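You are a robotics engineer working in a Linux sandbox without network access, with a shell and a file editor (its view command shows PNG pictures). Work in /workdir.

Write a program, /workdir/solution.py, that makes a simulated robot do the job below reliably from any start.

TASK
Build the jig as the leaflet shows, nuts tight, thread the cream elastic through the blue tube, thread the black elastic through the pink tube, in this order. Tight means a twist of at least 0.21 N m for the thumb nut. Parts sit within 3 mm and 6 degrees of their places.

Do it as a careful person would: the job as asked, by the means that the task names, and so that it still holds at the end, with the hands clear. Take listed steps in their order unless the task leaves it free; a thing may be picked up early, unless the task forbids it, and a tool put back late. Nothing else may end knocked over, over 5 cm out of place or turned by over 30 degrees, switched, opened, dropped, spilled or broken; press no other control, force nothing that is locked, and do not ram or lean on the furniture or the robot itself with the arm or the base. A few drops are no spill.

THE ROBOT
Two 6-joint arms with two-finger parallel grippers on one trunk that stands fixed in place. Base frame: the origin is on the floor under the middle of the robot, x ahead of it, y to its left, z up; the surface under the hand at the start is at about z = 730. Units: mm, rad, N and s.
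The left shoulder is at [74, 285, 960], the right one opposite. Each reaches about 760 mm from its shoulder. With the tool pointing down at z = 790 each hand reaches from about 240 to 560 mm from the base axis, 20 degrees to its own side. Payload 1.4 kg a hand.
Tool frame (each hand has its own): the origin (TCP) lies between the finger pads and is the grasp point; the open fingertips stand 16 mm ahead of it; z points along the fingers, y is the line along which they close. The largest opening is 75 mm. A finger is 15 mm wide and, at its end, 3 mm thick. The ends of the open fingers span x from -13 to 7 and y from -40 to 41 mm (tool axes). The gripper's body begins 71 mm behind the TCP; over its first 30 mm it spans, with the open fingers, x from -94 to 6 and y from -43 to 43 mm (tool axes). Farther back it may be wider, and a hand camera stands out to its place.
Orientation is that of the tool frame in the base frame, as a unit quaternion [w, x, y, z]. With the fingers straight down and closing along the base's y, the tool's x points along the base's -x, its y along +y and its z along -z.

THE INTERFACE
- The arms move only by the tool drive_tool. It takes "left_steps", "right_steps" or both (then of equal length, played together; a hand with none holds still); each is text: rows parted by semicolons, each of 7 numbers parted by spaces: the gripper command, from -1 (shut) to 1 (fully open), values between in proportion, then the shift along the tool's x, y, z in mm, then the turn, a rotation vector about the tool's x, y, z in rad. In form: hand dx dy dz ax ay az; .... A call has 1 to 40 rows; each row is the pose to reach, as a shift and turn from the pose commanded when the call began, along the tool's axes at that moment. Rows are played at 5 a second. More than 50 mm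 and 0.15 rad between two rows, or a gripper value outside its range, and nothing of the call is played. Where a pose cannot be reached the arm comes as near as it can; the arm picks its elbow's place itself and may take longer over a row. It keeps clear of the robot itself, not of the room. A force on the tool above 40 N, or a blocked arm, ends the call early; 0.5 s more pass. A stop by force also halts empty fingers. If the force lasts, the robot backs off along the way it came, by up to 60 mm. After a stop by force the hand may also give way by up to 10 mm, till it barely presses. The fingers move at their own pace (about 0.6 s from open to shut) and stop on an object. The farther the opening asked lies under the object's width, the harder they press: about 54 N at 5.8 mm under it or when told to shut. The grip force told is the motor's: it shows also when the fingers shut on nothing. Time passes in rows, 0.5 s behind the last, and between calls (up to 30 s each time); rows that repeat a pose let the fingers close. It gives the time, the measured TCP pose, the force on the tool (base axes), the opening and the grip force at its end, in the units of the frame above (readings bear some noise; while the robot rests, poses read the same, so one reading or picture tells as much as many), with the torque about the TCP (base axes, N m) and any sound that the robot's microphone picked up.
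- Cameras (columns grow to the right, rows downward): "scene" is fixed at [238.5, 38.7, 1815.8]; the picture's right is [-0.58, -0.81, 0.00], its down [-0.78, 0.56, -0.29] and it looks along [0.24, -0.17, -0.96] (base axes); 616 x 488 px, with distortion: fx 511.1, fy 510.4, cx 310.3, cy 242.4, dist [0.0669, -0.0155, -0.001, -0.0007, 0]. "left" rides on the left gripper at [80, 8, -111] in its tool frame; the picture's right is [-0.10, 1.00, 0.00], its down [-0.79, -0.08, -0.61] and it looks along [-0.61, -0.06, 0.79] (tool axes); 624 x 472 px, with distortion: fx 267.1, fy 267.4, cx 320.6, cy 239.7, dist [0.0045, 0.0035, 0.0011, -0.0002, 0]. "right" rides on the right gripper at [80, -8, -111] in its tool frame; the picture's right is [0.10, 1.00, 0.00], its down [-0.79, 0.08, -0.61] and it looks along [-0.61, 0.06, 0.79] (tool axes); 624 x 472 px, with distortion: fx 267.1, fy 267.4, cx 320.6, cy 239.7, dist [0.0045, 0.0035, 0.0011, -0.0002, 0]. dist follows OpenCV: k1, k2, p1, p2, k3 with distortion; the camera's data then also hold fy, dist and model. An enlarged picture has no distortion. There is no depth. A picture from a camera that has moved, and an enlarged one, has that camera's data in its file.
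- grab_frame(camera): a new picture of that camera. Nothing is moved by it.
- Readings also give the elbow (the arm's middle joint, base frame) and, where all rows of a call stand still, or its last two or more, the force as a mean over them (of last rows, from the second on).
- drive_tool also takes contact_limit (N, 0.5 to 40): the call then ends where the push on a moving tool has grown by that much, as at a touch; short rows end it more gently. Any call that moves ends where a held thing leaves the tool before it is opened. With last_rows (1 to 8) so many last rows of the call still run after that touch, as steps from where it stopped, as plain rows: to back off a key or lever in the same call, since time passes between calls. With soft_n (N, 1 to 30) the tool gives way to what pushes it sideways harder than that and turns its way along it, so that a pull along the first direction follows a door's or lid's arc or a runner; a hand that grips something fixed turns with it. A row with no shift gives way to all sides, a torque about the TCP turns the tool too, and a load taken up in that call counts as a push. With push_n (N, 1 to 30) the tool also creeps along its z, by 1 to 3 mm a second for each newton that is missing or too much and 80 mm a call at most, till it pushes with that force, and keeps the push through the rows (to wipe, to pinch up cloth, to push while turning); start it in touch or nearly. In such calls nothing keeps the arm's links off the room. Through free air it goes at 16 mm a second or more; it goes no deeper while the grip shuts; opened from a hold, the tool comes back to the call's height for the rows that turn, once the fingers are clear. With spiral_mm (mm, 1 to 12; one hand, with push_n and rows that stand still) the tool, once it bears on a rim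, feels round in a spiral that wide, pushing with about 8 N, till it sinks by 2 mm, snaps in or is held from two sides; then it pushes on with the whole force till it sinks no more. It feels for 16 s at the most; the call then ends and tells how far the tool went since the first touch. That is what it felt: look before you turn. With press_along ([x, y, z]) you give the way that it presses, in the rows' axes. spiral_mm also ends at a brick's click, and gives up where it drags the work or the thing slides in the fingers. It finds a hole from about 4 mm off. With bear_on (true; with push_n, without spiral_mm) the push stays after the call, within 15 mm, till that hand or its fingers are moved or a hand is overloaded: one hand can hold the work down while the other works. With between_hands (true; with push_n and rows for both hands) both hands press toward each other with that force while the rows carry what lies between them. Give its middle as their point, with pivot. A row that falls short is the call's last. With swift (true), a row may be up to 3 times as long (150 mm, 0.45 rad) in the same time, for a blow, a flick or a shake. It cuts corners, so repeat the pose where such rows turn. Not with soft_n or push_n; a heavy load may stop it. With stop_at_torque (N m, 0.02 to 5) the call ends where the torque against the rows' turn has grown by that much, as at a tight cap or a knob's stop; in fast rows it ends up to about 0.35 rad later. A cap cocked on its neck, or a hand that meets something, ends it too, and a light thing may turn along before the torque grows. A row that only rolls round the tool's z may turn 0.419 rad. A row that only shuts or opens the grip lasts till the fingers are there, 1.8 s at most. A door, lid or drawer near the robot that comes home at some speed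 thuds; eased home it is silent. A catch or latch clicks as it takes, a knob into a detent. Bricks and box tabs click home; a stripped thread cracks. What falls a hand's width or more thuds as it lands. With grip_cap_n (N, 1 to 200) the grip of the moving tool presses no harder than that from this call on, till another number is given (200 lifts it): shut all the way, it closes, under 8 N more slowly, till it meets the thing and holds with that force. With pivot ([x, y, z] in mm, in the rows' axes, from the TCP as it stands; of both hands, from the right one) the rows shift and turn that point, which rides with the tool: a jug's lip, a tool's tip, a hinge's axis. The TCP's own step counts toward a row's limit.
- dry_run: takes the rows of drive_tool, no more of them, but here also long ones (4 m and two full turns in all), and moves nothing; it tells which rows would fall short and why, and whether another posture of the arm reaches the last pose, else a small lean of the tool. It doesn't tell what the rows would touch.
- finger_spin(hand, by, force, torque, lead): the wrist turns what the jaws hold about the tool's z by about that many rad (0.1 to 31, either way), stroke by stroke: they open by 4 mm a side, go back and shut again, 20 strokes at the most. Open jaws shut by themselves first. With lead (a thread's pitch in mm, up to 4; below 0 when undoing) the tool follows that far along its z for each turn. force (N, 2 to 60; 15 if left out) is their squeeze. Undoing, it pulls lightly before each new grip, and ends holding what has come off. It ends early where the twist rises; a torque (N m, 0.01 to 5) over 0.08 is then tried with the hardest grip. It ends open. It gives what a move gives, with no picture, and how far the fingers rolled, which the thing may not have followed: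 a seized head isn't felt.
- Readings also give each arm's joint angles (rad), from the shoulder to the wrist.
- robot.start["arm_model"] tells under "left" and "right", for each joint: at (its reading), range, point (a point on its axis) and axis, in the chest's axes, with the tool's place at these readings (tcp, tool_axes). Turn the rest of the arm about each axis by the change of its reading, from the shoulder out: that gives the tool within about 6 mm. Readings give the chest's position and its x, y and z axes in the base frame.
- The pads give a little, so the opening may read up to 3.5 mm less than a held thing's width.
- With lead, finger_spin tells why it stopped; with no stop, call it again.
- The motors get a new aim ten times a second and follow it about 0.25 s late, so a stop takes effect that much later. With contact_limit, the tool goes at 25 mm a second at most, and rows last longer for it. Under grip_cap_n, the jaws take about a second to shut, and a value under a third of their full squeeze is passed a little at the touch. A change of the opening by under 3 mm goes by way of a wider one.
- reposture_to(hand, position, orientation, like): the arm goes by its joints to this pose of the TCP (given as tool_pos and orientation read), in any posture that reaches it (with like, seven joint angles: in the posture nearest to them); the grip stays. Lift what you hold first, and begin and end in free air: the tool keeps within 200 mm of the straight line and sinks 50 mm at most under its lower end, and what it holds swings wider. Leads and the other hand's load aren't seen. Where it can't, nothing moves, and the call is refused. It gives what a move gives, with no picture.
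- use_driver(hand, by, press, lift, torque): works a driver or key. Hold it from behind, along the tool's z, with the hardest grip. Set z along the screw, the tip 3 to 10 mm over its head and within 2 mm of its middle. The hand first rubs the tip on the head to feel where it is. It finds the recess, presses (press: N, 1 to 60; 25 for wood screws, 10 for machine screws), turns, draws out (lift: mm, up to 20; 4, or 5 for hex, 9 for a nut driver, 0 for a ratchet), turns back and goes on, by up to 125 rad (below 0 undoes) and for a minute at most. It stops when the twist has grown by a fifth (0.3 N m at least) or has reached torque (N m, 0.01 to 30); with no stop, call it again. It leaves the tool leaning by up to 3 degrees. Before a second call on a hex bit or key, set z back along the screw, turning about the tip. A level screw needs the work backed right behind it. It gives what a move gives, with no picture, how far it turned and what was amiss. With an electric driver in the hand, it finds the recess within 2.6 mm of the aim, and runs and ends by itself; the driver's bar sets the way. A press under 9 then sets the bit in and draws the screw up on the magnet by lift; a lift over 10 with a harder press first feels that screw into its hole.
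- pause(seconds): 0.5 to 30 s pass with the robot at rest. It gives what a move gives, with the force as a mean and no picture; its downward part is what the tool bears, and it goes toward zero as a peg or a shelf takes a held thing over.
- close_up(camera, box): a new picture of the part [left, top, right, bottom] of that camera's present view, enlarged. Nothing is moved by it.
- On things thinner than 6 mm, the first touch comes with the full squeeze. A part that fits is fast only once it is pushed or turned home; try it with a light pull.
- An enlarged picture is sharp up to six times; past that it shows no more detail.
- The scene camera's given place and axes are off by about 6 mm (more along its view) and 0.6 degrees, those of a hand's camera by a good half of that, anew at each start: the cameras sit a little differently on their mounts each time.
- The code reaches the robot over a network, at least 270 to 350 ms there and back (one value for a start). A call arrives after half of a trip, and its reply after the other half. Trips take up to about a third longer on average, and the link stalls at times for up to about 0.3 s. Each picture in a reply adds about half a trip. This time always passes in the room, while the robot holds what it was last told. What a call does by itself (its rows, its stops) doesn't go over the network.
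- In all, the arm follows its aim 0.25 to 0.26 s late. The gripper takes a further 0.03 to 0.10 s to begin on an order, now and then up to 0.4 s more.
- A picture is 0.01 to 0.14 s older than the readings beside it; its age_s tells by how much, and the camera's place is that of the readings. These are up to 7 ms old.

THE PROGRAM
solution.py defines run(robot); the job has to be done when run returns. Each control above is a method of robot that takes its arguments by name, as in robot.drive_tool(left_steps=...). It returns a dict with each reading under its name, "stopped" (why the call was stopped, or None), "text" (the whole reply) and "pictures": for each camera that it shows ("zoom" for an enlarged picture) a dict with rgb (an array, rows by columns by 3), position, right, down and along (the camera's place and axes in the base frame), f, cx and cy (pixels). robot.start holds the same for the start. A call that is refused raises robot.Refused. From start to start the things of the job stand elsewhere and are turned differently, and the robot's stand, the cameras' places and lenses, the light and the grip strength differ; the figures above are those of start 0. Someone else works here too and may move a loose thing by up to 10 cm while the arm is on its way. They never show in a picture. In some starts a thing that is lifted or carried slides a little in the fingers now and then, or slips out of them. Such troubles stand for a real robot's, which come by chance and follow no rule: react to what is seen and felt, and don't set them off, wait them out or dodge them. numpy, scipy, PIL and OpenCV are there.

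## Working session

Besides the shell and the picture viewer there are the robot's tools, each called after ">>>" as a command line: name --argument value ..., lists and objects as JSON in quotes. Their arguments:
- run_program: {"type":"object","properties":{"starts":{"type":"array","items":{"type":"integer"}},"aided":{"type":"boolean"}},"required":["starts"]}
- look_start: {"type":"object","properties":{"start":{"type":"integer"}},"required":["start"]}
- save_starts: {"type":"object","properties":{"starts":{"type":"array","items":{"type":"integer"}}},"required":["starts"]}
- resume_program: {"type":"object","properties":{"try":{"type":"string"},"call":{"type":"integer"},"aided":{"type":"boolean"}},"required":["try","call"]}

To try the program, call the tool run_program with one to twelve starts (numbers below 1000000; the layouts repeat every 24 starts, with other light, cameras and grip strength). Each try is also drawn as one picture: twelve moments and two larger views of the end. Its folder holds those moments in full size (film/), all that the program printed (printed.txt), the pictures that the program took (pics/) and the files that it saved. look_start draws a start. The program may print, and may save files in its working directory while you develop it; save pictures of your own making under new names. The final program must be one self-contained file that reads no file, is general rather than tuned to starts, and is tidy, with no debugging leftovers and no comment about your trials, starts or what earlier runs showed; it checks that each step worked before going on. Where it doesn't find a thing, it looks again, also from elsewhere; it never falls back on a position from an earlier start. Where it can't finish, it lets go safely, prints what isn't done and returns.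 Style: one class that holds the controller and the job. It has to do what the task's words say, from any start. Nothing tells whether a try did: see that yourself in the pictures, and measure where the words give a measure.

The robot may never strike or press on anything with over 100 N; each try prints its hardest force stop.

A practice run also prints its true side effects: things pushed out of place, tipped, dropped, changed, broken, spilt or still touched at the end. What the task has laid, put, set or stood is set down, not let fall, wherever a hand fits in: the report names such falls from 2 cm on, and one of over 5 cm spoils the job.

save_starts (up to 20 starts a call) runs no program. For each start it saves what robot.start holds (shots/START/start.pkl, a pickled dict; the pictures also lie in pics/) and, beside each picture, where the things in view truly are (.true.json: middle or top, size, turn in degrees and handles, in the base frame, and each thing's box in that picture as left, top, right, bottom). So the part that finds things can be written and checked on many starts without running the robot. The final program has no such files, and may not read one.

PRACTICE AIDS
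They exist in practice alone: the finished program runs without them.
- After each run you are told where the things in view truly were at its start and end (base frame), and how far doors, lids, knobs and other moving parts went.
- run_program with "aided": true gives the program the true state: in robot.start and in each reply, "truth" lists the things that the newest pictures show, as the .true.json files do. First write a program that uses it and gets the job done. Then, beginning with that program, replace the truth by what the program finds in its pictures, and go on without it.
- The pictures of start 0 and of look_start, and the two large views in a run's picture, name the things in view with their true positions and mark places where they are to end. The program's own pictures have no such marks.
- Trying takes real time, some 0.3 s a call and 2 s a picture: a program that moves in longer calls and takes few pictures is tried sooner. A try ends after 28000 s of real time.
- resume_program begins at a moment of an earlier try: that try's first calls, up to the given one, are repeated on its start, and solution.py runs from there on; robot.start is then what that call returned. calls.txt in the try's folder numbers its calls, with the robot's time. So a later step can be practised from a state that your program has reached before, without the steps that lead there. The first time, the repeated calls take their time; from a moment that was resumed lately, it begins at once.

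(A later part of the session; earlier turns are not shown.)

```bash
cd /workdir/dev; cat calib_job.py main.py calib.py
```

```text
    # ------------------------------------------------------------ getting to know the table

    def scan(self, hand, aside=0.0, farther=0.0):
        """Pictures of the whole of the table that this arm works on."""
        self.opening[hand], views = 0.0, []
        for outward, reach, height, tilt in SCAN[hand]:
            self.travel(hand, post(hand, outward + aside, reach + farther, height, tilt))
            views.append(self.look(hand))
        return views

    def calibrate(self, hand):
        """See the base from many sides."""
        self.opening[hand], seen = 0.0, 0
        for side, tilt, lean, distance in CALIBRATION[hand]:
            target = self.cal.base()[:3, 3] + 35 * UP
            ahead, points = bearing(hand, target)[0], self.obstacles(hand)
            for aside, up, over, farther in LEEWAYS:
                T = look_pose(hand, target, ahead + SIDE[hand] * np.radians(side + aside),
                              np.radians(max(tilt + up, -62)), distance + farther, SIDE[hand] * (lean + over))
                if self.slack(hand, T) > 0.04 and self.clearance(hand, T, points) > 25:
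                    self.travel(hand, T)
                    view = self.look(hand, apply(self.cal.base(), SHAPES["base"].corners), 35 if seen < 3 else 15)
                    if self.base_in(view, 1.0 if seen < 3 else 0.4) is not None:
                        seen += 1
                    elif hand == "right" and not seen:
                        self.attempt(self.locate_base, [self.look(hand)])
                    break
        if seen < 3:
            if hand == "left":
                self.park(hand)
                self.look_at_base(doubt=1.0)
            raise Trouble("the base wasn't seen often enough")
        self.calibrated[hand] = True

    def find_tips(self, hand):
        """Measure where the fingertips lie in the camera's picture, with bare table behind them."""
        self.opening[hand], choices = 75.0, []
        tips = np.array([(x, y, 15.0) for x in (-8, 20) for y in (-52, -38, -24, 24, 38, 52)])
        posts = (300, 900, 0), (380, 900, 0), (300, 900, 0.3), (380, 900, 0.3), (300, 960, 0.2)
        for outward in np.arange(-0.9, 0.9, 0.12):
            for reach, height, tilt in posts:
                T = post(hand, outward, reach, height, tilt)
                eye, ahead = apply(T, [80, 0, -111]), apply(T, tips)
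                behind = [eye + (ahead - eye) * (z - eye[2]) / (ahead[:, 2:] - eye[2]) for z in (TABLE, TABLE + 45)]
                room = min(self.room_at(np.vstack(behind)).min(), self.spare(np.vstack(behind)).min(), 25)
                choices.append((0.02 * gap(T, self.tool(hand))[0] - room, T))
        for _, T in sorted(choices, key=lambda c: c[0])[:5]:
            if self.slack(hand, T) > 0.04 and self.clearance(hand, T, self.obstacles(hand), 75) > 20:
                self.travel(hand, T, hold=4)
                view = self.look(hand, apply(self.tool(hand), tips), 8)
                point = find_fingertips(view, self.width(hand))
                if point is not None and self.cal.see_point(hand, point, TIP * [1, 0, 1], 0.5) < 5:
                    return

    def take_stock(self, views):
        """List the loose parts that the views show, and map where the table is bare."""
        for view in views:
            self.repose(view)
        self.parts = [p for p in self.parts if p.seat is not None or p in self.held.values()]
        fixed = self.things()
        for kind, count in KIT.items():
            ranked = []
            if sum(p.kind == kind for p in self.parts) < count:
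                for fit in (fit for view in views for fit in find_loose(view, kind, fixed)):
                    shares = [colour_match(view, kind, fit.T, fixed)[0] for view in views]
                    ranked.append((fit.score + np.nanmean(shares) + 0.2 * fit.cover, fit.T))
            for merit, T in sorted(ranked, key=lambda r: -r[0]):
                apart = all(shape.distance(apply(inv(at), T[:3, 3:].T))[0] > 4 for shape, at in self.things())
                if merit > 0.9 and apart and len(self.of_kind(kind)) < count and self.stranger(kind, T, 34):
                    self.parts.append(Part(kind, T))
        self.map_table(views)

    def of_kind(self, kind):
        return [p for p in self.parts if p.kind == kind]

    def stranger(self, kind, T, apart, *skip):
        """Whether no listed part of that kind lies so near to T."""
        return all(gap(p.T, T)[0] > apart for p in self.of_kind(kind) if p not in skip)

    def map_table(self, views):
        """Note where the table is bare, and where the leaflet and the wooden rack stand."""
        bare, hidden, other, wood = (np.zeros(GRID.shape[:2], bool) for _ in range(4))
        for view in views:
            known = np.zeros(view.own.shape, bool)
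            for shape, T in self.things():
                known |= view.silhouette(shape, T, 10)
            uv = view.project(GRID)
            inside = view.open_at(uv) & (apply(inv(view.cam), GRID)[..., 2] > 50)
            green = view.at(view.colour("table"), uv) > 0.3
            bare |= inside & green
            hidden |= inside & view.at(known, uv)
            other |= inside & ~green & ~view.at(known, uv)
            base = view.silhouette(SHAPES["base"], self.cal.base(), 15)
            wood |= inside & view.at((view.colour("wood") > 0.5) & ~base, uv)
        hand = views[0].hand
        self.free[hand] = cv2.medianBlur((bare | hidden & ~other).astype(np.uint8), 3) > 0
        if hand == "left":
            self.rack = cv2.medianBlur(wood.astype(np.uint8), 3) > 0
        free = (self.free["left"] | self.free["right"]) & ~self.rack
        self.room = 5 * cv2.distanceTransform(free.astype(np.uint8), cv2.DIST_L2, 5)
        shut = cv2.erode((other & ~bare).astype(np.uint8), np.ones((13, 5), np.uint8), anchor=(2, 0)) > 0
        shut &= (GRID[..., 0] > 620) & (GRID[..., 1] < 240)
        foot = np.array([GRID[column.argmax(), j] for j, column in enumerate(shut.T) if column.any()]).reshape(-1, 3)
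        self.fixtures[hand] = np.vstack([foot + [0.25 * z + 10, 0, z] for z in range(0, 270, 12)])

    def room_at(self, points):
        """How far the points lie, on the table, from its edge and from all that is no known part."""
        ij = np.rint((np.asarray(points)[..., :2] - GRID[0, 0, :2]) / 5).astype(int)
        ij = np.clip(ij, 0, np.array(self.room.shape) - 1)
        return self.room[ij[..., 0], ij[..., 1]]

    def spare(self, points, *skip):
        """How far the points lie, seen from above, from the known things."""
        cloud = np.vstack([apply(T, shape.cloud[::5]) for shape, T in self.things(*skip)] + [np.zeros((1, 3))])
        return cKDTree(cloud[:, :2]).query(np.asarray(points)[..., :2])[0]

    def locate_base(self, views):
        """Find the base afresh, keeping its front where that is known."""
        for view in sorted(views, key=lambda v: -v.colour("wood")[40:300, 150:474].sum()):
            self.repose(view)
            fit = spot_base(view, self.jig(), azimuth(self.cal.base()[:3, 0]), self.calibrated[view.hand])
            if fit is not None:
                self.cal.set_base(fit.T)
                self.base_known = True
                self.base_in(view)
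                return
        raise Trouble("the base wasn't found")

    def overview(self):
        """Look the table over with the right hand, each time from other places, and find the base."""
        views = self.scan("right", *SCAN_SHIFTS[self.rounds % len(SCAN_SHIFTS)])
        self.rounds += 1
        self.locate_base(views)
        return views

    def survey(self):
        """Find the base and the loose parts, and calibrate the right arm."""
        self.park("left")
        views = self.overview()
        self.take_stock(views)
        self.calibrate("right")
        self.take_stock(views)
        self.find_tips("right")
        if len(self.parts) < sum(KIT.values()):
            self.recount()

    def read_front(self):
        """Look squarely at an end of the base, to be sure which of them bears the FRONT label."""
        for end in robot_side(self.cal.base()) + np.array([0, np.pi]):
            toward = azimuth(self.cal.base()[:3, 0]) + end
            self.viewpoint("right", self.cal.base()[:3, 3] + 50 * heading(toward) + 25 * UP, 260, toward, 0.65)
            view = self.look("right", apply(self.cal.base(), SHAPES["base"].corners))
            base = self.base_in(view, 0.4)
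            front = 0 if base is None else front_evidence(view, base, self.things("base"), 0.5)
            if abs(front) > 0.7:
                self.cal.x[32] += np.pi * (front < 0)
                self.front_known = True
                return

    def recount(self):
        self.take_stock(self.overview())

    # ------------------------------------------------------------ the job as a whole

    def free_hand(self, hand):
        """Set down what the hand holds, and lift it clear."""
        self.check_hold(hand)
        if self.held[hand] and self.held[hand].kind in self.fed:
            return self.let_go(hand, 26, 50 * UP)
        if self.tool(hand)[2, 3] < TABLE + (160 if self.held[hand] else 130):
            if not self.held[hand] and 3 < self.width(hand) and self.opening[hand] < 1:
                self.fingers(hand, self.width(hand) + 12)
            self.line(hand, moved(self.tool(hand), 45 * UP))
        if self.held[hand]:
            self.put_down(hand)

    def attempt(self, step, *args):
        """Do a step. Where it goes wrong, say why: False."""
        try:
            step(*args)
        except Exception as trouble:
            print(trouble)
            return False
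        return True

    def persist(self, step, *args):
        """Do a step; where it goes wrong, tidy up and begin it again. False where that doesn't help."""
        for _ in range(6):
            if self.attempt(step, *args):
                return True
            for hand in SIDE:
                self.attempt(self.free_hand, hand)
        return False

    def work(self):
        """Do the steps in their order, then let go, clear the hands and tell what isn't done."""
        steps = [("find the parts", self.survey),
                 ("bring the base within reach", self.set_base_right),
                 ("lay in the blue tube", self.lay_tube, "blue", -LANE_Y),
                 ("lay in the pink tube", self.lay_tube, "pink", LANE_Y),
                 ("slide a pipe into the blue tube", self.slide_pipe, -LANE_Y),
                 ("slide a pipe into the pink tube", self.slide_pipe, LANE_Y),
                 ("fit the first bar", self.fit_bar, STUD_X),
                 ("fit the second bar", self.fit_bar, -STUD_X),
                 ("tighten the first nut", self.screw_nut, STUD_X),
                 ("tighten the second nut", self.screw_nut, -STUD_X),
                 ("thread the cream elastic", self.thread, "red", -LANE_Y),
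                 ("thread the black elastic", self.thread, "yellow", LANE_Y)]
        while steps and self.persist(*steps[0][1:]):
            steps.pop(0)
        for hand in SIDE:
            if self.held[hand]:
                self.attempt(self.touch_down, hand, self.held[hand].T)
                self.attempt(self.let_go, hand, self.width(hand) + 20, 60 * UP)
            self.attempt(self.park, hand)
        print("Not done: " + ", ".join(step[0] for step in steps) + "." if steps else "The jig is built and threaded.")


def run(robot):
    Job(robot).work()


# ---------------------------------------------------------------- self-calibration

class Calibration:
    """Kalman filter over each arm's joint offsets, sag and camera mount, the jig base's place, and how
    far the left shoulder lies off.

    The base stands level on the table, so every sight of it tells how the camera truly lies.
    """

    FIRST = {"right": 0, "left": 15}
    SPREAD = np.r_[np.radians([1.2, 1.2, 1.2, 3.0, 2.0, 4.0]), np.radians([0.5, 0.5, 0.3]),
                   [3.5] * 3, np.radians([0.35] * 3)]
    PLAY = np.radians([0.15, 0.15, 0.15, 0.25, 0.25, 0.3])

    def __init__(self, mounts):
        self.given = mounts
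        self.x = np.zeros(35)
        self.P = np.diag(np.r_[self.SPREAD, self.SPREAD, 1e3, 1e3, 3.0, 5.0, 5.0] ** 2)

    def offsets(self, hand, q, x=None):
        x = (self.x if x is None else x)[self.FIRST[hand]:]
        hand_arm = np.cos(q[1] + q[2] + q[3] - np.pi / 2) * np.sin(q[4])
        fore_arm = 0.7 * np.cos(q[1] + q[2] - np.pi / 2 - FORE_BEND) + 0.3 * hand_arm
        return x[:6] + np.r_[0, x[6:9] * [0.9 * np.sin(q[1]) + 0.6 * fore_arm, fore_arm, hand_arm], 0, 0]

    def stand(self, hand, x=None):
        return np.r_[(self.x if x is None else x)[33:], 0] * (hand == "left")

    def tool(self, hand, q, x=None):
        """The true tool pose at these joint readings."""
        return moved(forward(hand, q + self.offsets(hand, q, x)), self.stand(hand, x))

    def readings(self, hand, T):
        """The joint readings at which the tool truly has this pose, or None."""
        q = inverse(hand, moved(T, -self.stand(hand)))
        return None if q is None else q - self.offsets(hand, q - self.offsets(hand, q))

    def mount(self, hand, x=None):
        x = (self.x if x is None else x)[self.FIRST[hand]:]
        return pose(rot(x[12:15]) @ self.given[hand][:3, :3], self.given[hand][:3, 3] + x[9:12])

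    def camera(self, hand, q, x=None):
        return self.tool(hand, q, x) @ self.mount(hand, x)

    def base(self, x=None):
        x = self.x if x is None else x
        return pose(rz(x[32]), [x[30], x[31], TABLE])

    def set_base(self, T, spread=30.0):
        self.x[30:33] = T[0, 3], T[1, 3], azimuth(T[:3, 0])
        self.P[30:33, :], self.P[:, 30:33] = 0, 0
        self.P[30:33, 30:33] = np.diag([spread, spread, spread / 100]) ** 2

    def update(self, hand, misfit, noise, gate):
        """Take in one observation, unless it lies more than gate standard deviations off."""
        x, first = self.x.copy(), self.FIRST[hand]
        for _ in range(3):
            r, J = misfit(x), np.zeros((len(noise), 35))
            for i in [*range(first, first + 15), *range(30, 35)]:
                J[:, i] = (misfit(x + 1e-4 * np.eye(35)[i]) - r) / 1e-4
            spin = J[:, first:first + 6] * self.PLAY
            S = J @ self.P @ J.T + noise + spin @ spin.T
            surprise = r + J @ (self.x - x)
            K = self.P @ J.T @ np.linalg.inv(S)
            x = self.x - K @ surprise
        distance = np.sqrt(surprise @ np.linalg.solve(S, surprise))
        if distance < gate:
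            self.x, self.P = x, self.P - K @ S @ K.T
        return distance

    def see_base(self, view, fit):
        seen = inv(view.cam) @ fit.T
        noise = np.linalg.inv(fit.information / 4 + 1e-4 * np.eye(6))
        noise += np.diag([0.3] * 3 + [0.001] * 3) ** 2
        return self.update(
            view.hand, lambda x: untwist(inv(seen) @ inv(self.camera(view.hand, view.joints, x)) @ self.base(x)),
            noise, 7.0)

    def see_point(self, hand, in_camera, in_tool, spread):
        return self.update(hand, lambda x: apply(self.mount(hand, x), in_camera) - in_tool,
                           np.eye(3) * spread ** 2, 5.0)
```

```bash
cd /workdir/dev; cat pick.py
```

```text
    # ------------------------------------------------------------ taking and setting down

    def grasps(self, part, T, to_fit):
        """Ways to take the part at T, as tool pose, opening and cost: to fit it, or just to move it."""
        kind, middle, found = part.kind, T[:3, 3], []
        upright, top = abs(T[2, 2]) > 0.7, part.points(T)[:, 2].max()
        around = np.arange(24) * np.pi / 12

        def add(side, tilt, touch, opening, cost=0.0, pad=(0, 0, 10)):
            R = hand_frame(side, np.radians(tilt))
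            G = pose(R, touch - R @ pad)
            lift = max(TABLE + 2.5 - apply(G, hand_corners(opening))[:, 2].min(), 0)
            if to_fit or apply(G, [7, 0, 16])[2] + lift < top - 5:
                found.append((moved(G, lift * UP), opening, cost + abs(tilt) / 15 * (not to_fit)))

        if kind == "bar":
            axis = azimuth(T[:3, 0])
            for side in (axis, axis + np.pi):
                if to_fit:
                    add(side, 0, middle, 42)
                    continue
                for tilt in (0, -20, -40, -55):
                    for skew in (0, -0.4, 0.4, -0.8, 0.8):
                        for along in (0, 30, 50):
                            add(side + skew, tilt, middle + along * heading(side), 42 + 41 * abs(skew),
                                8 * abs(skew) + along / 15)
        elif kind == "nut":
            for side in around:
                for tilt in (0, -20, -40, -50, -55) if not to_fit else (0,) if T[2, 2] > 0 else (-50,):
                    add(side, tilt, middle, 54)
        elif not upright:
            for side in azimuth(T[:3, 2]) + np.array([0, np.pi]):
                for tilt in (0, -15) if to_fit else (0, -20, -40):
                    if kind == "pipe" and to_fit:
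                        add(side, -tilt, middle - 28 * heading(side) - 4 * UP, 48, pad=(7, 0, 16))
                    else:
                        add(side, tilt, middle - 5 * UP, 48 if kind == "pipe" else 68, pad=(0, 0, 14))
                        for skew in () if to_fit else (-0.4, 0.4):
                            add(side + skew, tilt, middle - 5 * UP, 75, 4, pad=(0, 0, 14))
        else:
            for side in around:
                if not to_fit:
                    for tilt in (0, -20, -40, -55, -63, -72):
                        add(side, tilt, middle + (26 if kind == "pipe" else 6) * UP, 55 if kind == "pipe" else 72)
                elif kind == "pipe":
                    for tilt in (-65, -72, -58):
                        add(side, tilt, middle + 28 * UP - 4 * heading(side), 55, abs(tilt + 65) / 5, (7, 0, 16))
                else:
                    add(side, -55, middle + 10 * heading(side), 72, pad=(0, 0, 0))
        return found

    def best_grasp(self, hand, grasps, points, rise=55.0):
        """The grasp with the most room and reach: its room, tool pose and opening, or None."""
        q, ranked, best = self.joints(hand), [], (-np.inf, None)
        for G, opening, cost in grasps:
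            reach = min(self.slack(hand, G), self.slack(hand, moved(G, rise * UP)) + 0.02)
            if reach > 0.07:
                ranked.append((25 * min(reach, 0.3) - cost - np.abs(inverse(hand, G) - q).max(), G, opening))
        for merit, G, opening in sorted(ranked, key=lambda r: -r[0]):
            if merit + 14 < best[0]:
                break
            room = min(self.clearance(hand, moved(G, z * UP), points, opening, TABLE - 20) for z in (0, rise / 2, rise))
            merit += min(room, 14) - 30 * (room < 4)
            if merit > best[0]:
                best = merit, (room, G, opening)
        return best[1]

    def sight(self, hand, part, low=False):
        """Look at the part where it is expected and correct its pose. False where it isn't there."""
        view, others = self.look(hand, apply(part.T, part.shape.corners), 28), self.things(part)
        spread = spread_for(part.kind, part.T, 2.5, 2.0) if low else spread_for(part.kind, part.T, 6.0, 1.0)
        T = best_shift(view, part.shape, part.T, 14, others, keep_height=not low)[1]
        fits = [refine([view], part.shape, start, spread, 4, others) for start in (part.T, T)]
        fit = refine([view], part.shape, max(fits, key=lambda f: f.score).T, spread, 2, others)
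        if part.kind == "nut" and not low:
            over = best_shift(view, part.shape, fit.T @ pose(rx(np.pi)), 14, others, keep_height=True)[1]
            for reach in (4, 2):
                other = refine([view], part.shape, over, spread, reach, others)
                over = other.T
            say("nut", fit.score, "turned over", other.score)
            # A nut that lies hub up shows nearly all the edges of one that lies hub down, but not the reverse.
            if other.score + 0.13 * np.sign(part.T[2, 2]) > fit.score:
                fit, part.T = other, part.T @ pose(rx(np.pi))
        if fit.score > 0.5 and colour_match(view, part.kind, fit.T, others)[0] > 0.2:
            part.T = level(fit.T, part.T)
            return True
        return False

    def search(self, hand, part):
        """Find a part that isn't where it was: first nearby, then all over the table."""
        for distance, steep in ((300, 1.1), (380, 0.9)):
            self.viewpoint(hand, np.r_[part.T[:2, 3], TABLE + 10], distance, steep=steep)
            fits = find_loose(self.look(hand), part.kind, self.things(part))
            fits = [f for f in fits if f.score > 0.55 and self.stranger(part.kind, f.T, 30, part)]
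            if fits and gap(fits[0].T, part.T)[0] < 220:
                part.T = fits[0].T
                return
        self.recount()
        raise Trouble("the " + NAMES[part.kind] + " wasn't where it had been")

    def pick(self, hand, part, to_fit):
        """Take the part up. False where no grasp serves."""
        if self.held[hand]:
            self.put_down(hand)
        seen = False
        for _ in range(5):
            choice = self.best_grasp(hand, self.grasps(part, part.T, to_fit), self.obstacles(hand, part))
            if choice is None or choice[0] < 4:
                return False
            _, G, self.opening[hand] = choice
            before, low = part.T, G[2, 2] > -0.85
            if low and not seen:
                self.viewpoint(hand, part.T[:3, 3], 210, azimuth(apply(G, [80, 0, -111]) - G[:3, 3]), 0.85)
                seen = self.sight(hand, part)
                if not seen:
                    self.search(hand, part)
                continue
            self.travel(hand, moved(G, (40 if low else 55) * UP), hold=3)
            if not self.sight(hand, part, low):
                seen = False
                self.search(hand, part)
                continue
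            G = part.T @ inv(before) @ G
            if gap(before, part.T)[0] > 12 or gap(before, part.T)[1] > 0.2 or self.slack(hand, G) < 0.03:
                continue
            if self.close_on(hand, part, G):
                return True
            seen = False
        raise Trouble("the " + NAMES[part.kind] + " couldn't be taken up")

    def close_on(self, hand, part, G, away=30 * UP):
        """Come down on the grasp, shut the fingers and move off by away. False where they hold nothing."""
        self.follow(hand, [moved(G, z * UP) for z in (36, 22, 10, 0)], hold=3)
        if gap(self.tool(hand), G)[0] < 7 and part.kind not in BODKINS:
            self.settle(hand, G, 1.5, tries=2)
        if gap(self.tool(hand), G)[0] < 7:
            high = self.tool(hand)[2, 3] - G[2, 3]
            if part.kind in BODKINS and high > -1.5:
                self.nod(hand, high + 2.5)
            tool, opening = self.tool(hand), self.opening[hand]
            width = self.fingers(hand, 0)
            if 0.75 < width / GRIPPED[part.kind] < 1.9:
                if part.kind == "bar" and part.upright != (width > 13):
                    part.T = moved(part.T, (-2 if width > 13 else 2) * UP) @ pose(rx(np.pi / 2))
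                part.T = facing(part.T, G, part.kind)
                self.held[hand], self.in_hand[hand] = part, squared(inv(tool) @ part.T, part.kind)
                self.line(hand, moved(G, away))
                self.check_hold(hand)
                return True
            self.fingers(hand, opening)
        self.line(hand, moved(G, 55 * UP))
        return False

    def let_go(self, hand, opening, back):
        """Open the fingers and draw the hand back by that shift."""
        part, T = self.held[hand], self.tool(hand)
        self.fingers(hand, opening)
        if part:
            part.T, self.held[hand] = T @ self.in_hand[hand], None
        self.line(hand, moved(T, back), hold=0)

    def free_spot(self, hand, part, rest, also=()):
        """A pose on the table for the held part, resting as in rest, handy and out of the base's way.
        also holds further tool poses, in the part's axes, that have to be feasible there. Or None."""
        cells = GRID[::3, ::3].reshape(-1, 3)
        reach = np.linalg.norm(cells[:, :2] - shoulder(hand)[:2], axis=1)
        cells = cells[(reach > 250) & (reach < 460) & (self.room_at(cells) > 40) & (cells[:, 1] < 0)]
        site, points = self.cal.base() if self.site is None else self.site, self.obstacles(hand, part)
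        way = np.array([B[:2, 3] for B in straight(self.cal.base(), site)])
        local = np.abs(apply(inv(site), cells))
        merit = np.minimum(self.spare(cells, part), 110) + 0.5 * np.minimum(self.room_at(cells), 80)
        merit -= 0.08 * np.linalg.norm(cells - rest[:3, 3], axis=1)
        merit -= 3 * np.maximum(np.linalg.norm(cells[:, :2] - shoulder(hand)[:2], axis=1) - 425, 0)
        merit -= 2 * np.maximum(165 - cKDTree(way).query(cells[:, :2])[0], 0)
        merit -= 40 * (part.kind in ("pipe", "blue", "pink")) * (local[:, :2] < [260, 120]).all(1)
        camera = azimuth((rest @ inv(self.in_hand[hand]))[:3, 0])
        for cell in cells[np.argsort(-merit)[:200:2]]:
            for turn in (0, 0.5, -0.5, 1.0, -1.0, 1.5, -1.5):
                T = pose(rz(bearing(hand, cell)[0] + np.pi + turn - camera) @ rest[:3, :3], [*cell[:2], rest[2, 3]])
                poses, cloud = [T @ G for G in (inv(self.in_hand[hand]), *also)], part.points(T)[::5]
                if (min(self.leeway(hand, moved(G, z * UP)) for G in poses for z in (0, 50)) > 0.08
                        and self.spare(cloud, part).min() > 25 and self.room_at(cloud).min() > 15
                        and not in_the_way(cloud, straight(self.cal.base(), site))
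                        and min(self.clearance(hand, G, points, 75, TABLE - 40) for G in poses) > 10):
                    return T
        return None

    def touch_down(self, hand, rest, short=0.0):
        if rest is None:
            raise Trouble("no free place for the " + NAMES[self.held[hand].kind])
        G = moved(rest @ inv(self.in_hand[hand]), short * UP)
        self.travel(hand, moved(G, 30 * UP))
        self.check_hold(hand)
        self.follow(hand, [moved(G, z * UP) for z in (16, 6, 1, -2.5)], touching=True, hold=3)

    def put_down(self, hand):
        """Set the held part down the way up that it was taken: on a free place, else back where it was."""
        part = self.held[hand]
        rest = self.handy_spot(hand, part) if part.kind in BODKINS else self.free_spot(hand, part, part.T)
        rest = part.T if rest is None else rest
        self.touch_down(hand, rest)
        self.let_go(hand, self.width(hand) + (18 if part.kind in BODKINS else 24), 60 * UP)
        part.T = pose(rest[:3, :3], [*part.T[:2, 3], rest[2, 3]])

    def tip_over(self, hand):
        """Set the held bar down leaning so far that it settles on its next face."""
        part = self.held[hand]
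        rest = self.free_spot(hand, part, pose(part.T[:3, :3] @ rx(0.9), [*part.T[:2, 3], TABLE + 12]))
        self.touch_down(hand, rest)
        self.let_go(hand, self.width(hand) + 6, -28 * heading(azimuth(self.tool(hand)[:3, 2])) + 2 * UP)
        self.line(hand, moved(self.tool(hand), 40 * UP))

    def flip(self, hand):
        """Turn the held nut over: stand it on its rim, tilt the open fingers back, and take it the other half."""
        part = self.held[hand]
        G = part.T @ inv(self.in_hand[hand])

        def tilted(degrees, middle, offset=(0, 0, 10)):
            R = hand_frame(azimuth(G[:3, 0]), np.radians(degrees))
            return pose(R, middle - R @ offset)

        middle = np.r_[part.T[:2, 3], TABLE + 15.5]
        on_rim = tilted(32, middle, self.in_hand[hand][:3, 3]) @ self.in_hand[hand]
        back = [inv(on_rim) @ tilted(degrees, middle) for degrees in range(32, -51, -8)]
        rest = self.free_spot(hand, part, on_rim, back[::5])
        self.touch_down(hand, rest, 2.0)
        self.fingers(hand, 38)
        self.follow(hand, [rest @ T for T in back], hold=3)
        self.fingers(hand, 0)
        self.check_hold(hand)
        self.follow(hand, [moved(rest @ T, 14 * UP) for T in back[::-1]]
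                    + [moved(rest @ back[0], z * UP) for z in (6, 0, -4)], touching=True, hold=3)
        self.let_go(hand, 50, 60 * UP)

    def rake(self, hand, part):
        """Draw a part that can't be gripped toward the arm with the shut fingers' tips. False where there is no way."""
        cloud, points, ranked = part.points(), self.obstacles(hand, part), []
        along = heading(long_axis(cloud))
        half = np.ptp(cloud @ along) / 2
        inward = bearing(hand, part.T[:3, 3])[0] + np.pi
        for offset in (0, -0.45 * half, 0.45 * half, -0.85 * half, 0.85 * half) if half > 30 else (0,):
            spot = part.T[:3, 3] + offset * along
            for turn in (0, -0.5, 0.5, -1.0, 1.0):
                pull = heading(inward + turn)
                strip = cloud[np.abs((cloud - spot) @ np.cross(UP, pull)) < 5]
                behind, top = ((spot - strip) @ pull).max(), cloud[:, 2].max()
                spare = min(self.spare((cloud[::9, None] + np.outer([30, 70], pull)).reshape(-1, 3), part).min(), 20)
                for back, height, cost in ((behind + 13, TABLE + 4, 0), (behind + 5, TABLE + 4, 6), (0, top - 1, 25)):
                    for tilt in np.radians([0, -25, -45, -52, -57]):
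                        R = hand_frame(inward, tilt)
                        G = pose(R, np.r_[(spot - back * pull)[:2], height] - R @ [7, 0, 16])
                        if min(self.slack(hand, G), self.slack(hand, moved(G, 35 * UP))) > 0.015:
                            ranked.append((cost + 4 * abs(turn) + abs(offset) / 10 - spare, G, pull, 6.0 * (back == 0)))
        for _, G, pull, press in sorted(ranked, key=lambda r: r[0]):
            shifts = 35 * UP, 0, 40 * pull, 80 * pull
            if min(self.clearance(hand, moved(G, s), points, 0, TABLE - 3) for s in shifts) > 4:
                self.opening[hand] = 0.0
                self.travel(hand, moved(G, 35 * UP))
                self.follow(hand, [moved(G, z * UP) for z in (20, 8, -press)]
                            + [moved(G, s * pull - press * UP) for s in range(8, 81, 8)], touching=True)
                self.line(hand, moved(G, 74 * pull + 45 * UP), hold=0)
                part.T = moved(part.T, 60 * pull)
                return True
        return False

    def shift(self, part):
        """Move a part to a free place. Where it is hemmed in a neighbour goes first; from afar it is drawn nearer."""
        hand = "right"
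        if self.pick(hand, part, False):
            return self.put_down(hand)
        others = [p for p in self.parts if p.seat is None and p is not part]
        alone = self.best_grasp(hand, self.grasps(part, part.T, False), self.obstacles(hand, part, *others))
        if alone is None or alone[0] < 4:
            if self.rake(hand, part):
                return self.search(hand, part)
            alone = 0, pose(hand_frame(bearing(hand, part.T[:3, 3])[0] + np.pi, -0.9), part.T[:3, 3]), 40
        for other in sorted(others, key=lambda p: hand_distance(apply(inv(alone[1]), p.points()), alone[2]).min())[:2]:
            if self.pick(hand, other, False):
                return self.put_down(hand)
        raise Trouble("the " + NAMES[part.kind] + " can't be reached")

    def take(self, kind):
        """Take up a loose part of that kind so that it can be fitted."""
        hand = "right"
        for _ in range(7):
            loose = [p for p in self.of_kind(kind) if p.seat is None]
            if not loose:
                self.recount()
                continue
            loose.sort(key=lambda p: bearing(hand, p.T[:3, 3])[1])
            part = next((p for p in loose if self.pick(hand, p, True)), None)
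            if part is None:
                self.shift(loose[0])
                continue
            if kind == "nut" and part.T[2, 2] < 0:
                self.flip(hand)
            elif kind == "bar" and not part.upright:
                self.tip_over(hand)
            else:
                return part
            self.search(hand, part)
        raise Trouble("no " + NAMES[kind] + " could be taken up")

    def make_room(self, poses, opening):
        """Move the loose parts away that the right hand would meet in these poses."""
        for part in [p for p in self.parts if p.seat is None]:
            if min(hand_distance(apply(inv(T), part.points()), opening).min() for T in poses) < 10:
                self.shift(part)

    # ------------------------------------------------------------ moving the base within reach

    def reach_at(self, B):
        """Least joint slack over the poses that the job needs with the base at B."""
        d = heading(exit_side(B))
        least = min(self.leeway("right", B @ T) for y in (-LANE_Y, LANE_Y) for T in pipe_poses(y))
        for s in (-1, 1):
            if least > 0:
                lane = s * LANE_Y * np.array([0, 1, 0])
                turning = [pose(hand_frame(robot_side(B) + a), [s * STUD_X, 0, 135]) for a in (-1, 0, 1)]
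                feeding = [pose(hand_frame(azimuth(-d), -0.6), lane - x * d + 75 * UP) for x in (50, 190)]
                drawing = [pose(hand_frame(azimuth(-d), -0.1), lane + x * d + 62 * UP) for x in (62, 270)]
                laying = max(min(self.leeway("right", B @ T) for T in tube_poses(s * LANE_Y, a)) for a in (0, np.pi))
                least = min(least, laying, *(self.slack("right", B @ T) for T in turning),
                            *(self.leeway("left", B @ T) for T in feeding),
                            *(self.leeway("right", B @ T) for T in drawing))
        return least

    def on_table(self, B, margin):
        """Whether the base at B, and the strip where the bodkins come out, lie on bare table."""
        strip = [x * heading(exit_side(B)) + [0, y, 0] for x in (100, 200, 300) for y in (-LANE_Y, LANE_Y)]
        return self.room_at(apply(B, np.vstack([FOOTPRINT, strip]))).min() >= margin

    def choose_site(self):
        """Where the base is to stand, and the parts that are in its way there."""
        now, loose = self.cal.base(), [(p, p.points()[::7]) for p in self.parts if p.seat is None]
        sites = [pose(rz(yaw), [x, y, TABLE]) for x in range(355, 470, 15) for y in range(-260, -100, 15)
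                 for turn in np.radians(np.arange(88, 135, 8)) for yaw in (turn, turn - np.pi)]
        best, tight = (np.inf, None, []), min(self.room_at(apply(now, FOOTPRINT)).min(), 10)
        for effort, B in sorted(((0.1 * gap(now, B)[0] + 25 * gap(now, B)[1], B) for B in sites), key=lambda s: s[0]):
            if effort > best[0]:
                break
            if not self.on_table(B, 15) or sum(in_the_way(c, [B]) for _, c in loose) * 50 + effort > best[0]:
                continue
            way, reach = drag_path(now, B), self.reach_at(B)
            if reach > 0.15 and all(self.room_at(apply(T, FOOTPRINT)).min() >= tight for T in way):
                blocking = [p for p, cloud in loose if in_the_way(cloud, way)]
                cost = effort + 50 * len(blocking) + 200 * max(0.3 - reach, 0) + 15 * (not self.on_table(B, 35))
                cost += sum(25 for p, c in loose if p.kind == "pipe" and p not in blocking
                            and (np.abs(apply(inv(B), p.T[:3, 3])[:2]) < [200, 110]).all())
                best = min(best, (cost, B, blocking), key=lambda b: b[0])
        if best[1] is None:
            raise Trouble("no place for the base within reach")
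        return best[1:]

    def look_at_base(self, hand="right", doubt=0.4, toward=None, near=290):
        """Measure the base again; where it isn't found, look for it all over the table."""
        for distance, margin in ((near, 5 + 25 * doubt), (380, 120)):
            self.viewpoint(hand, self.cal.base()[:3, 3] + 35 * UP, distance, toward)
            view = self.look(hand, apply(self.cal.base(), SHAPES["base"].corners), margin)
            base = self.base_in(view, doubt)
            if base is not None:
                return view, base
            doubt = 3.0 if self.calibrated[hand] else 1.0
        self.overview()
        raise Trouble("the base wasn't where it had been")

    def drag(self, site):
        """Slide the base toward the site, by a rail or, where that is out of reach, by a stud."""
        hand, now = "right", self.cal.base()
        points, best = self.obstacles(hand, "base"), (0.0, None)
        holds = [(side, 46.5, 38.0) for side in (-np.pi / 2, np.pi / 2)]
        holds += [(side, 61.0, 30.0) for side in np.arange(12) * np.pi / 6]
        for side, depth, opening in holds:
            way = drag_path(now, site if depth < 50 else pose(now[:3, :3], now[:3, 3] * 0.4 + site[:3, 3] * 0.6))
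            for x in (-STUD_X, STUD_X):
                for tilt in (-25, -10, -40):
                    R = hand_frame(side, np.radians(tilt))
                    grip = pose(R, [x, 0, 0] - R @ [0, 0, 10] * [1, 1, 0])
                    grip[2, 3] = depth - apply(grip, hand_corners(opening))[:, 2].min()
                    if min(self.slack(hand, moved(now @ grip, z * UP)) for z in (0, 65)) < 0.07:
                        continue
                    n, least = 0, 0.3
                    for B in way:
                        least_here = self.slack(hand, moved(B @ grip, 20 * UP))
                        if least_here < 0.07 or self.clearance(hand, B @ grip, points, opening) < 6:
                            break
                        n, least = n + 1, min(least, least_here)
                    merit = n / len(way) * (1.0 if depth < 50 else 0.35) + 0.2 * least * (n > 0)
                    if merit > best[0]:
                        best = merit, (grip, opening, way[:n])
        if best[1] is None:
            raise Trouble("the base can't be reached")
        grip, self.opening[hand], way = best[1]
        self.travel(hand, moved(now @ grip, 65 * UP), hold=3)
        base = self.base_in(self.look(hand, apply(now, SHAPES["base"].corners)), 0.3)
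        if base is None or gap(base, now)[0] > 15:
            return
        G = base @ grip
        self.follow(hand, [moved(G, z * UP) for z in (48, 30, 14, 0)], hold=3)
        if gap(self.tool(hand), G)[0] < 7 and self.fingers(hand, 0) > 4:
            self.slide_base(hand, base, way)
        self.let_go(hand, best[1][1], 70 * UP)

    def slide_base(self, hand, base, way):
        """Lead the gripped base along the way. The arm is soft, so it leans on till the base is there."""
        grip = inv(base) @ self.tool(hand)

        def got():
            tool = self.tool(hand)
            R = rz(azimuth(tool[:3, 1]) - azimuth(grip[:3, 1]))
            return pose(R, np.r_[(apply(tool, [0, 0, 10]) - R @ apply(grip, [0, 0, 10]))[:2], TABLE])

        self.follow(hand, [moved(B @ grip, 20 * UP) for B in [base] + way], touching=True, step=18, hold=3)
        for _ in range(6):
            far, turn = gap(got(), way[-1])
            goal = self.cal.readings(hand, way[-1] @ inv(got()) @ self.tool(hand))
            say("slid", got(), far, turn, np.array(self.reply["right_contact_force"]))
            if goal is None or far < 6 and turn < 0.05 or self.width(hand) < 4:
                break
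            if not self.play(hand, [self.aim[hand] + (goal - self.joints(hand)) * min(0.8, 14 / far)], step=6, hold=3):
                break
        self.line(hand, self.tool(hand), touching=True)
        self.cal.set_base(got())

    def set_base_right(self):
        """Bring the base to where both arms can work on it."""
        for _ in range(12):
            if not self.front_known:
                self.read_front()
            now = self.cal.base()
            if self.reach_at(now) > 0.1 and self.on_table(now, 5):
                self.site = None
                if self.front_known:
                    return
                raise Trouble("the base's FRONT label wasn't made out")
            self.site, blocking = self.choose_site()
            if blocking:
                self.shift(blocking[0])
            else:
                self.drag(self.site)
                self.look_at_base(doubt=1.0)
        raise Trouble("the base couldn't be brought within reach")
```

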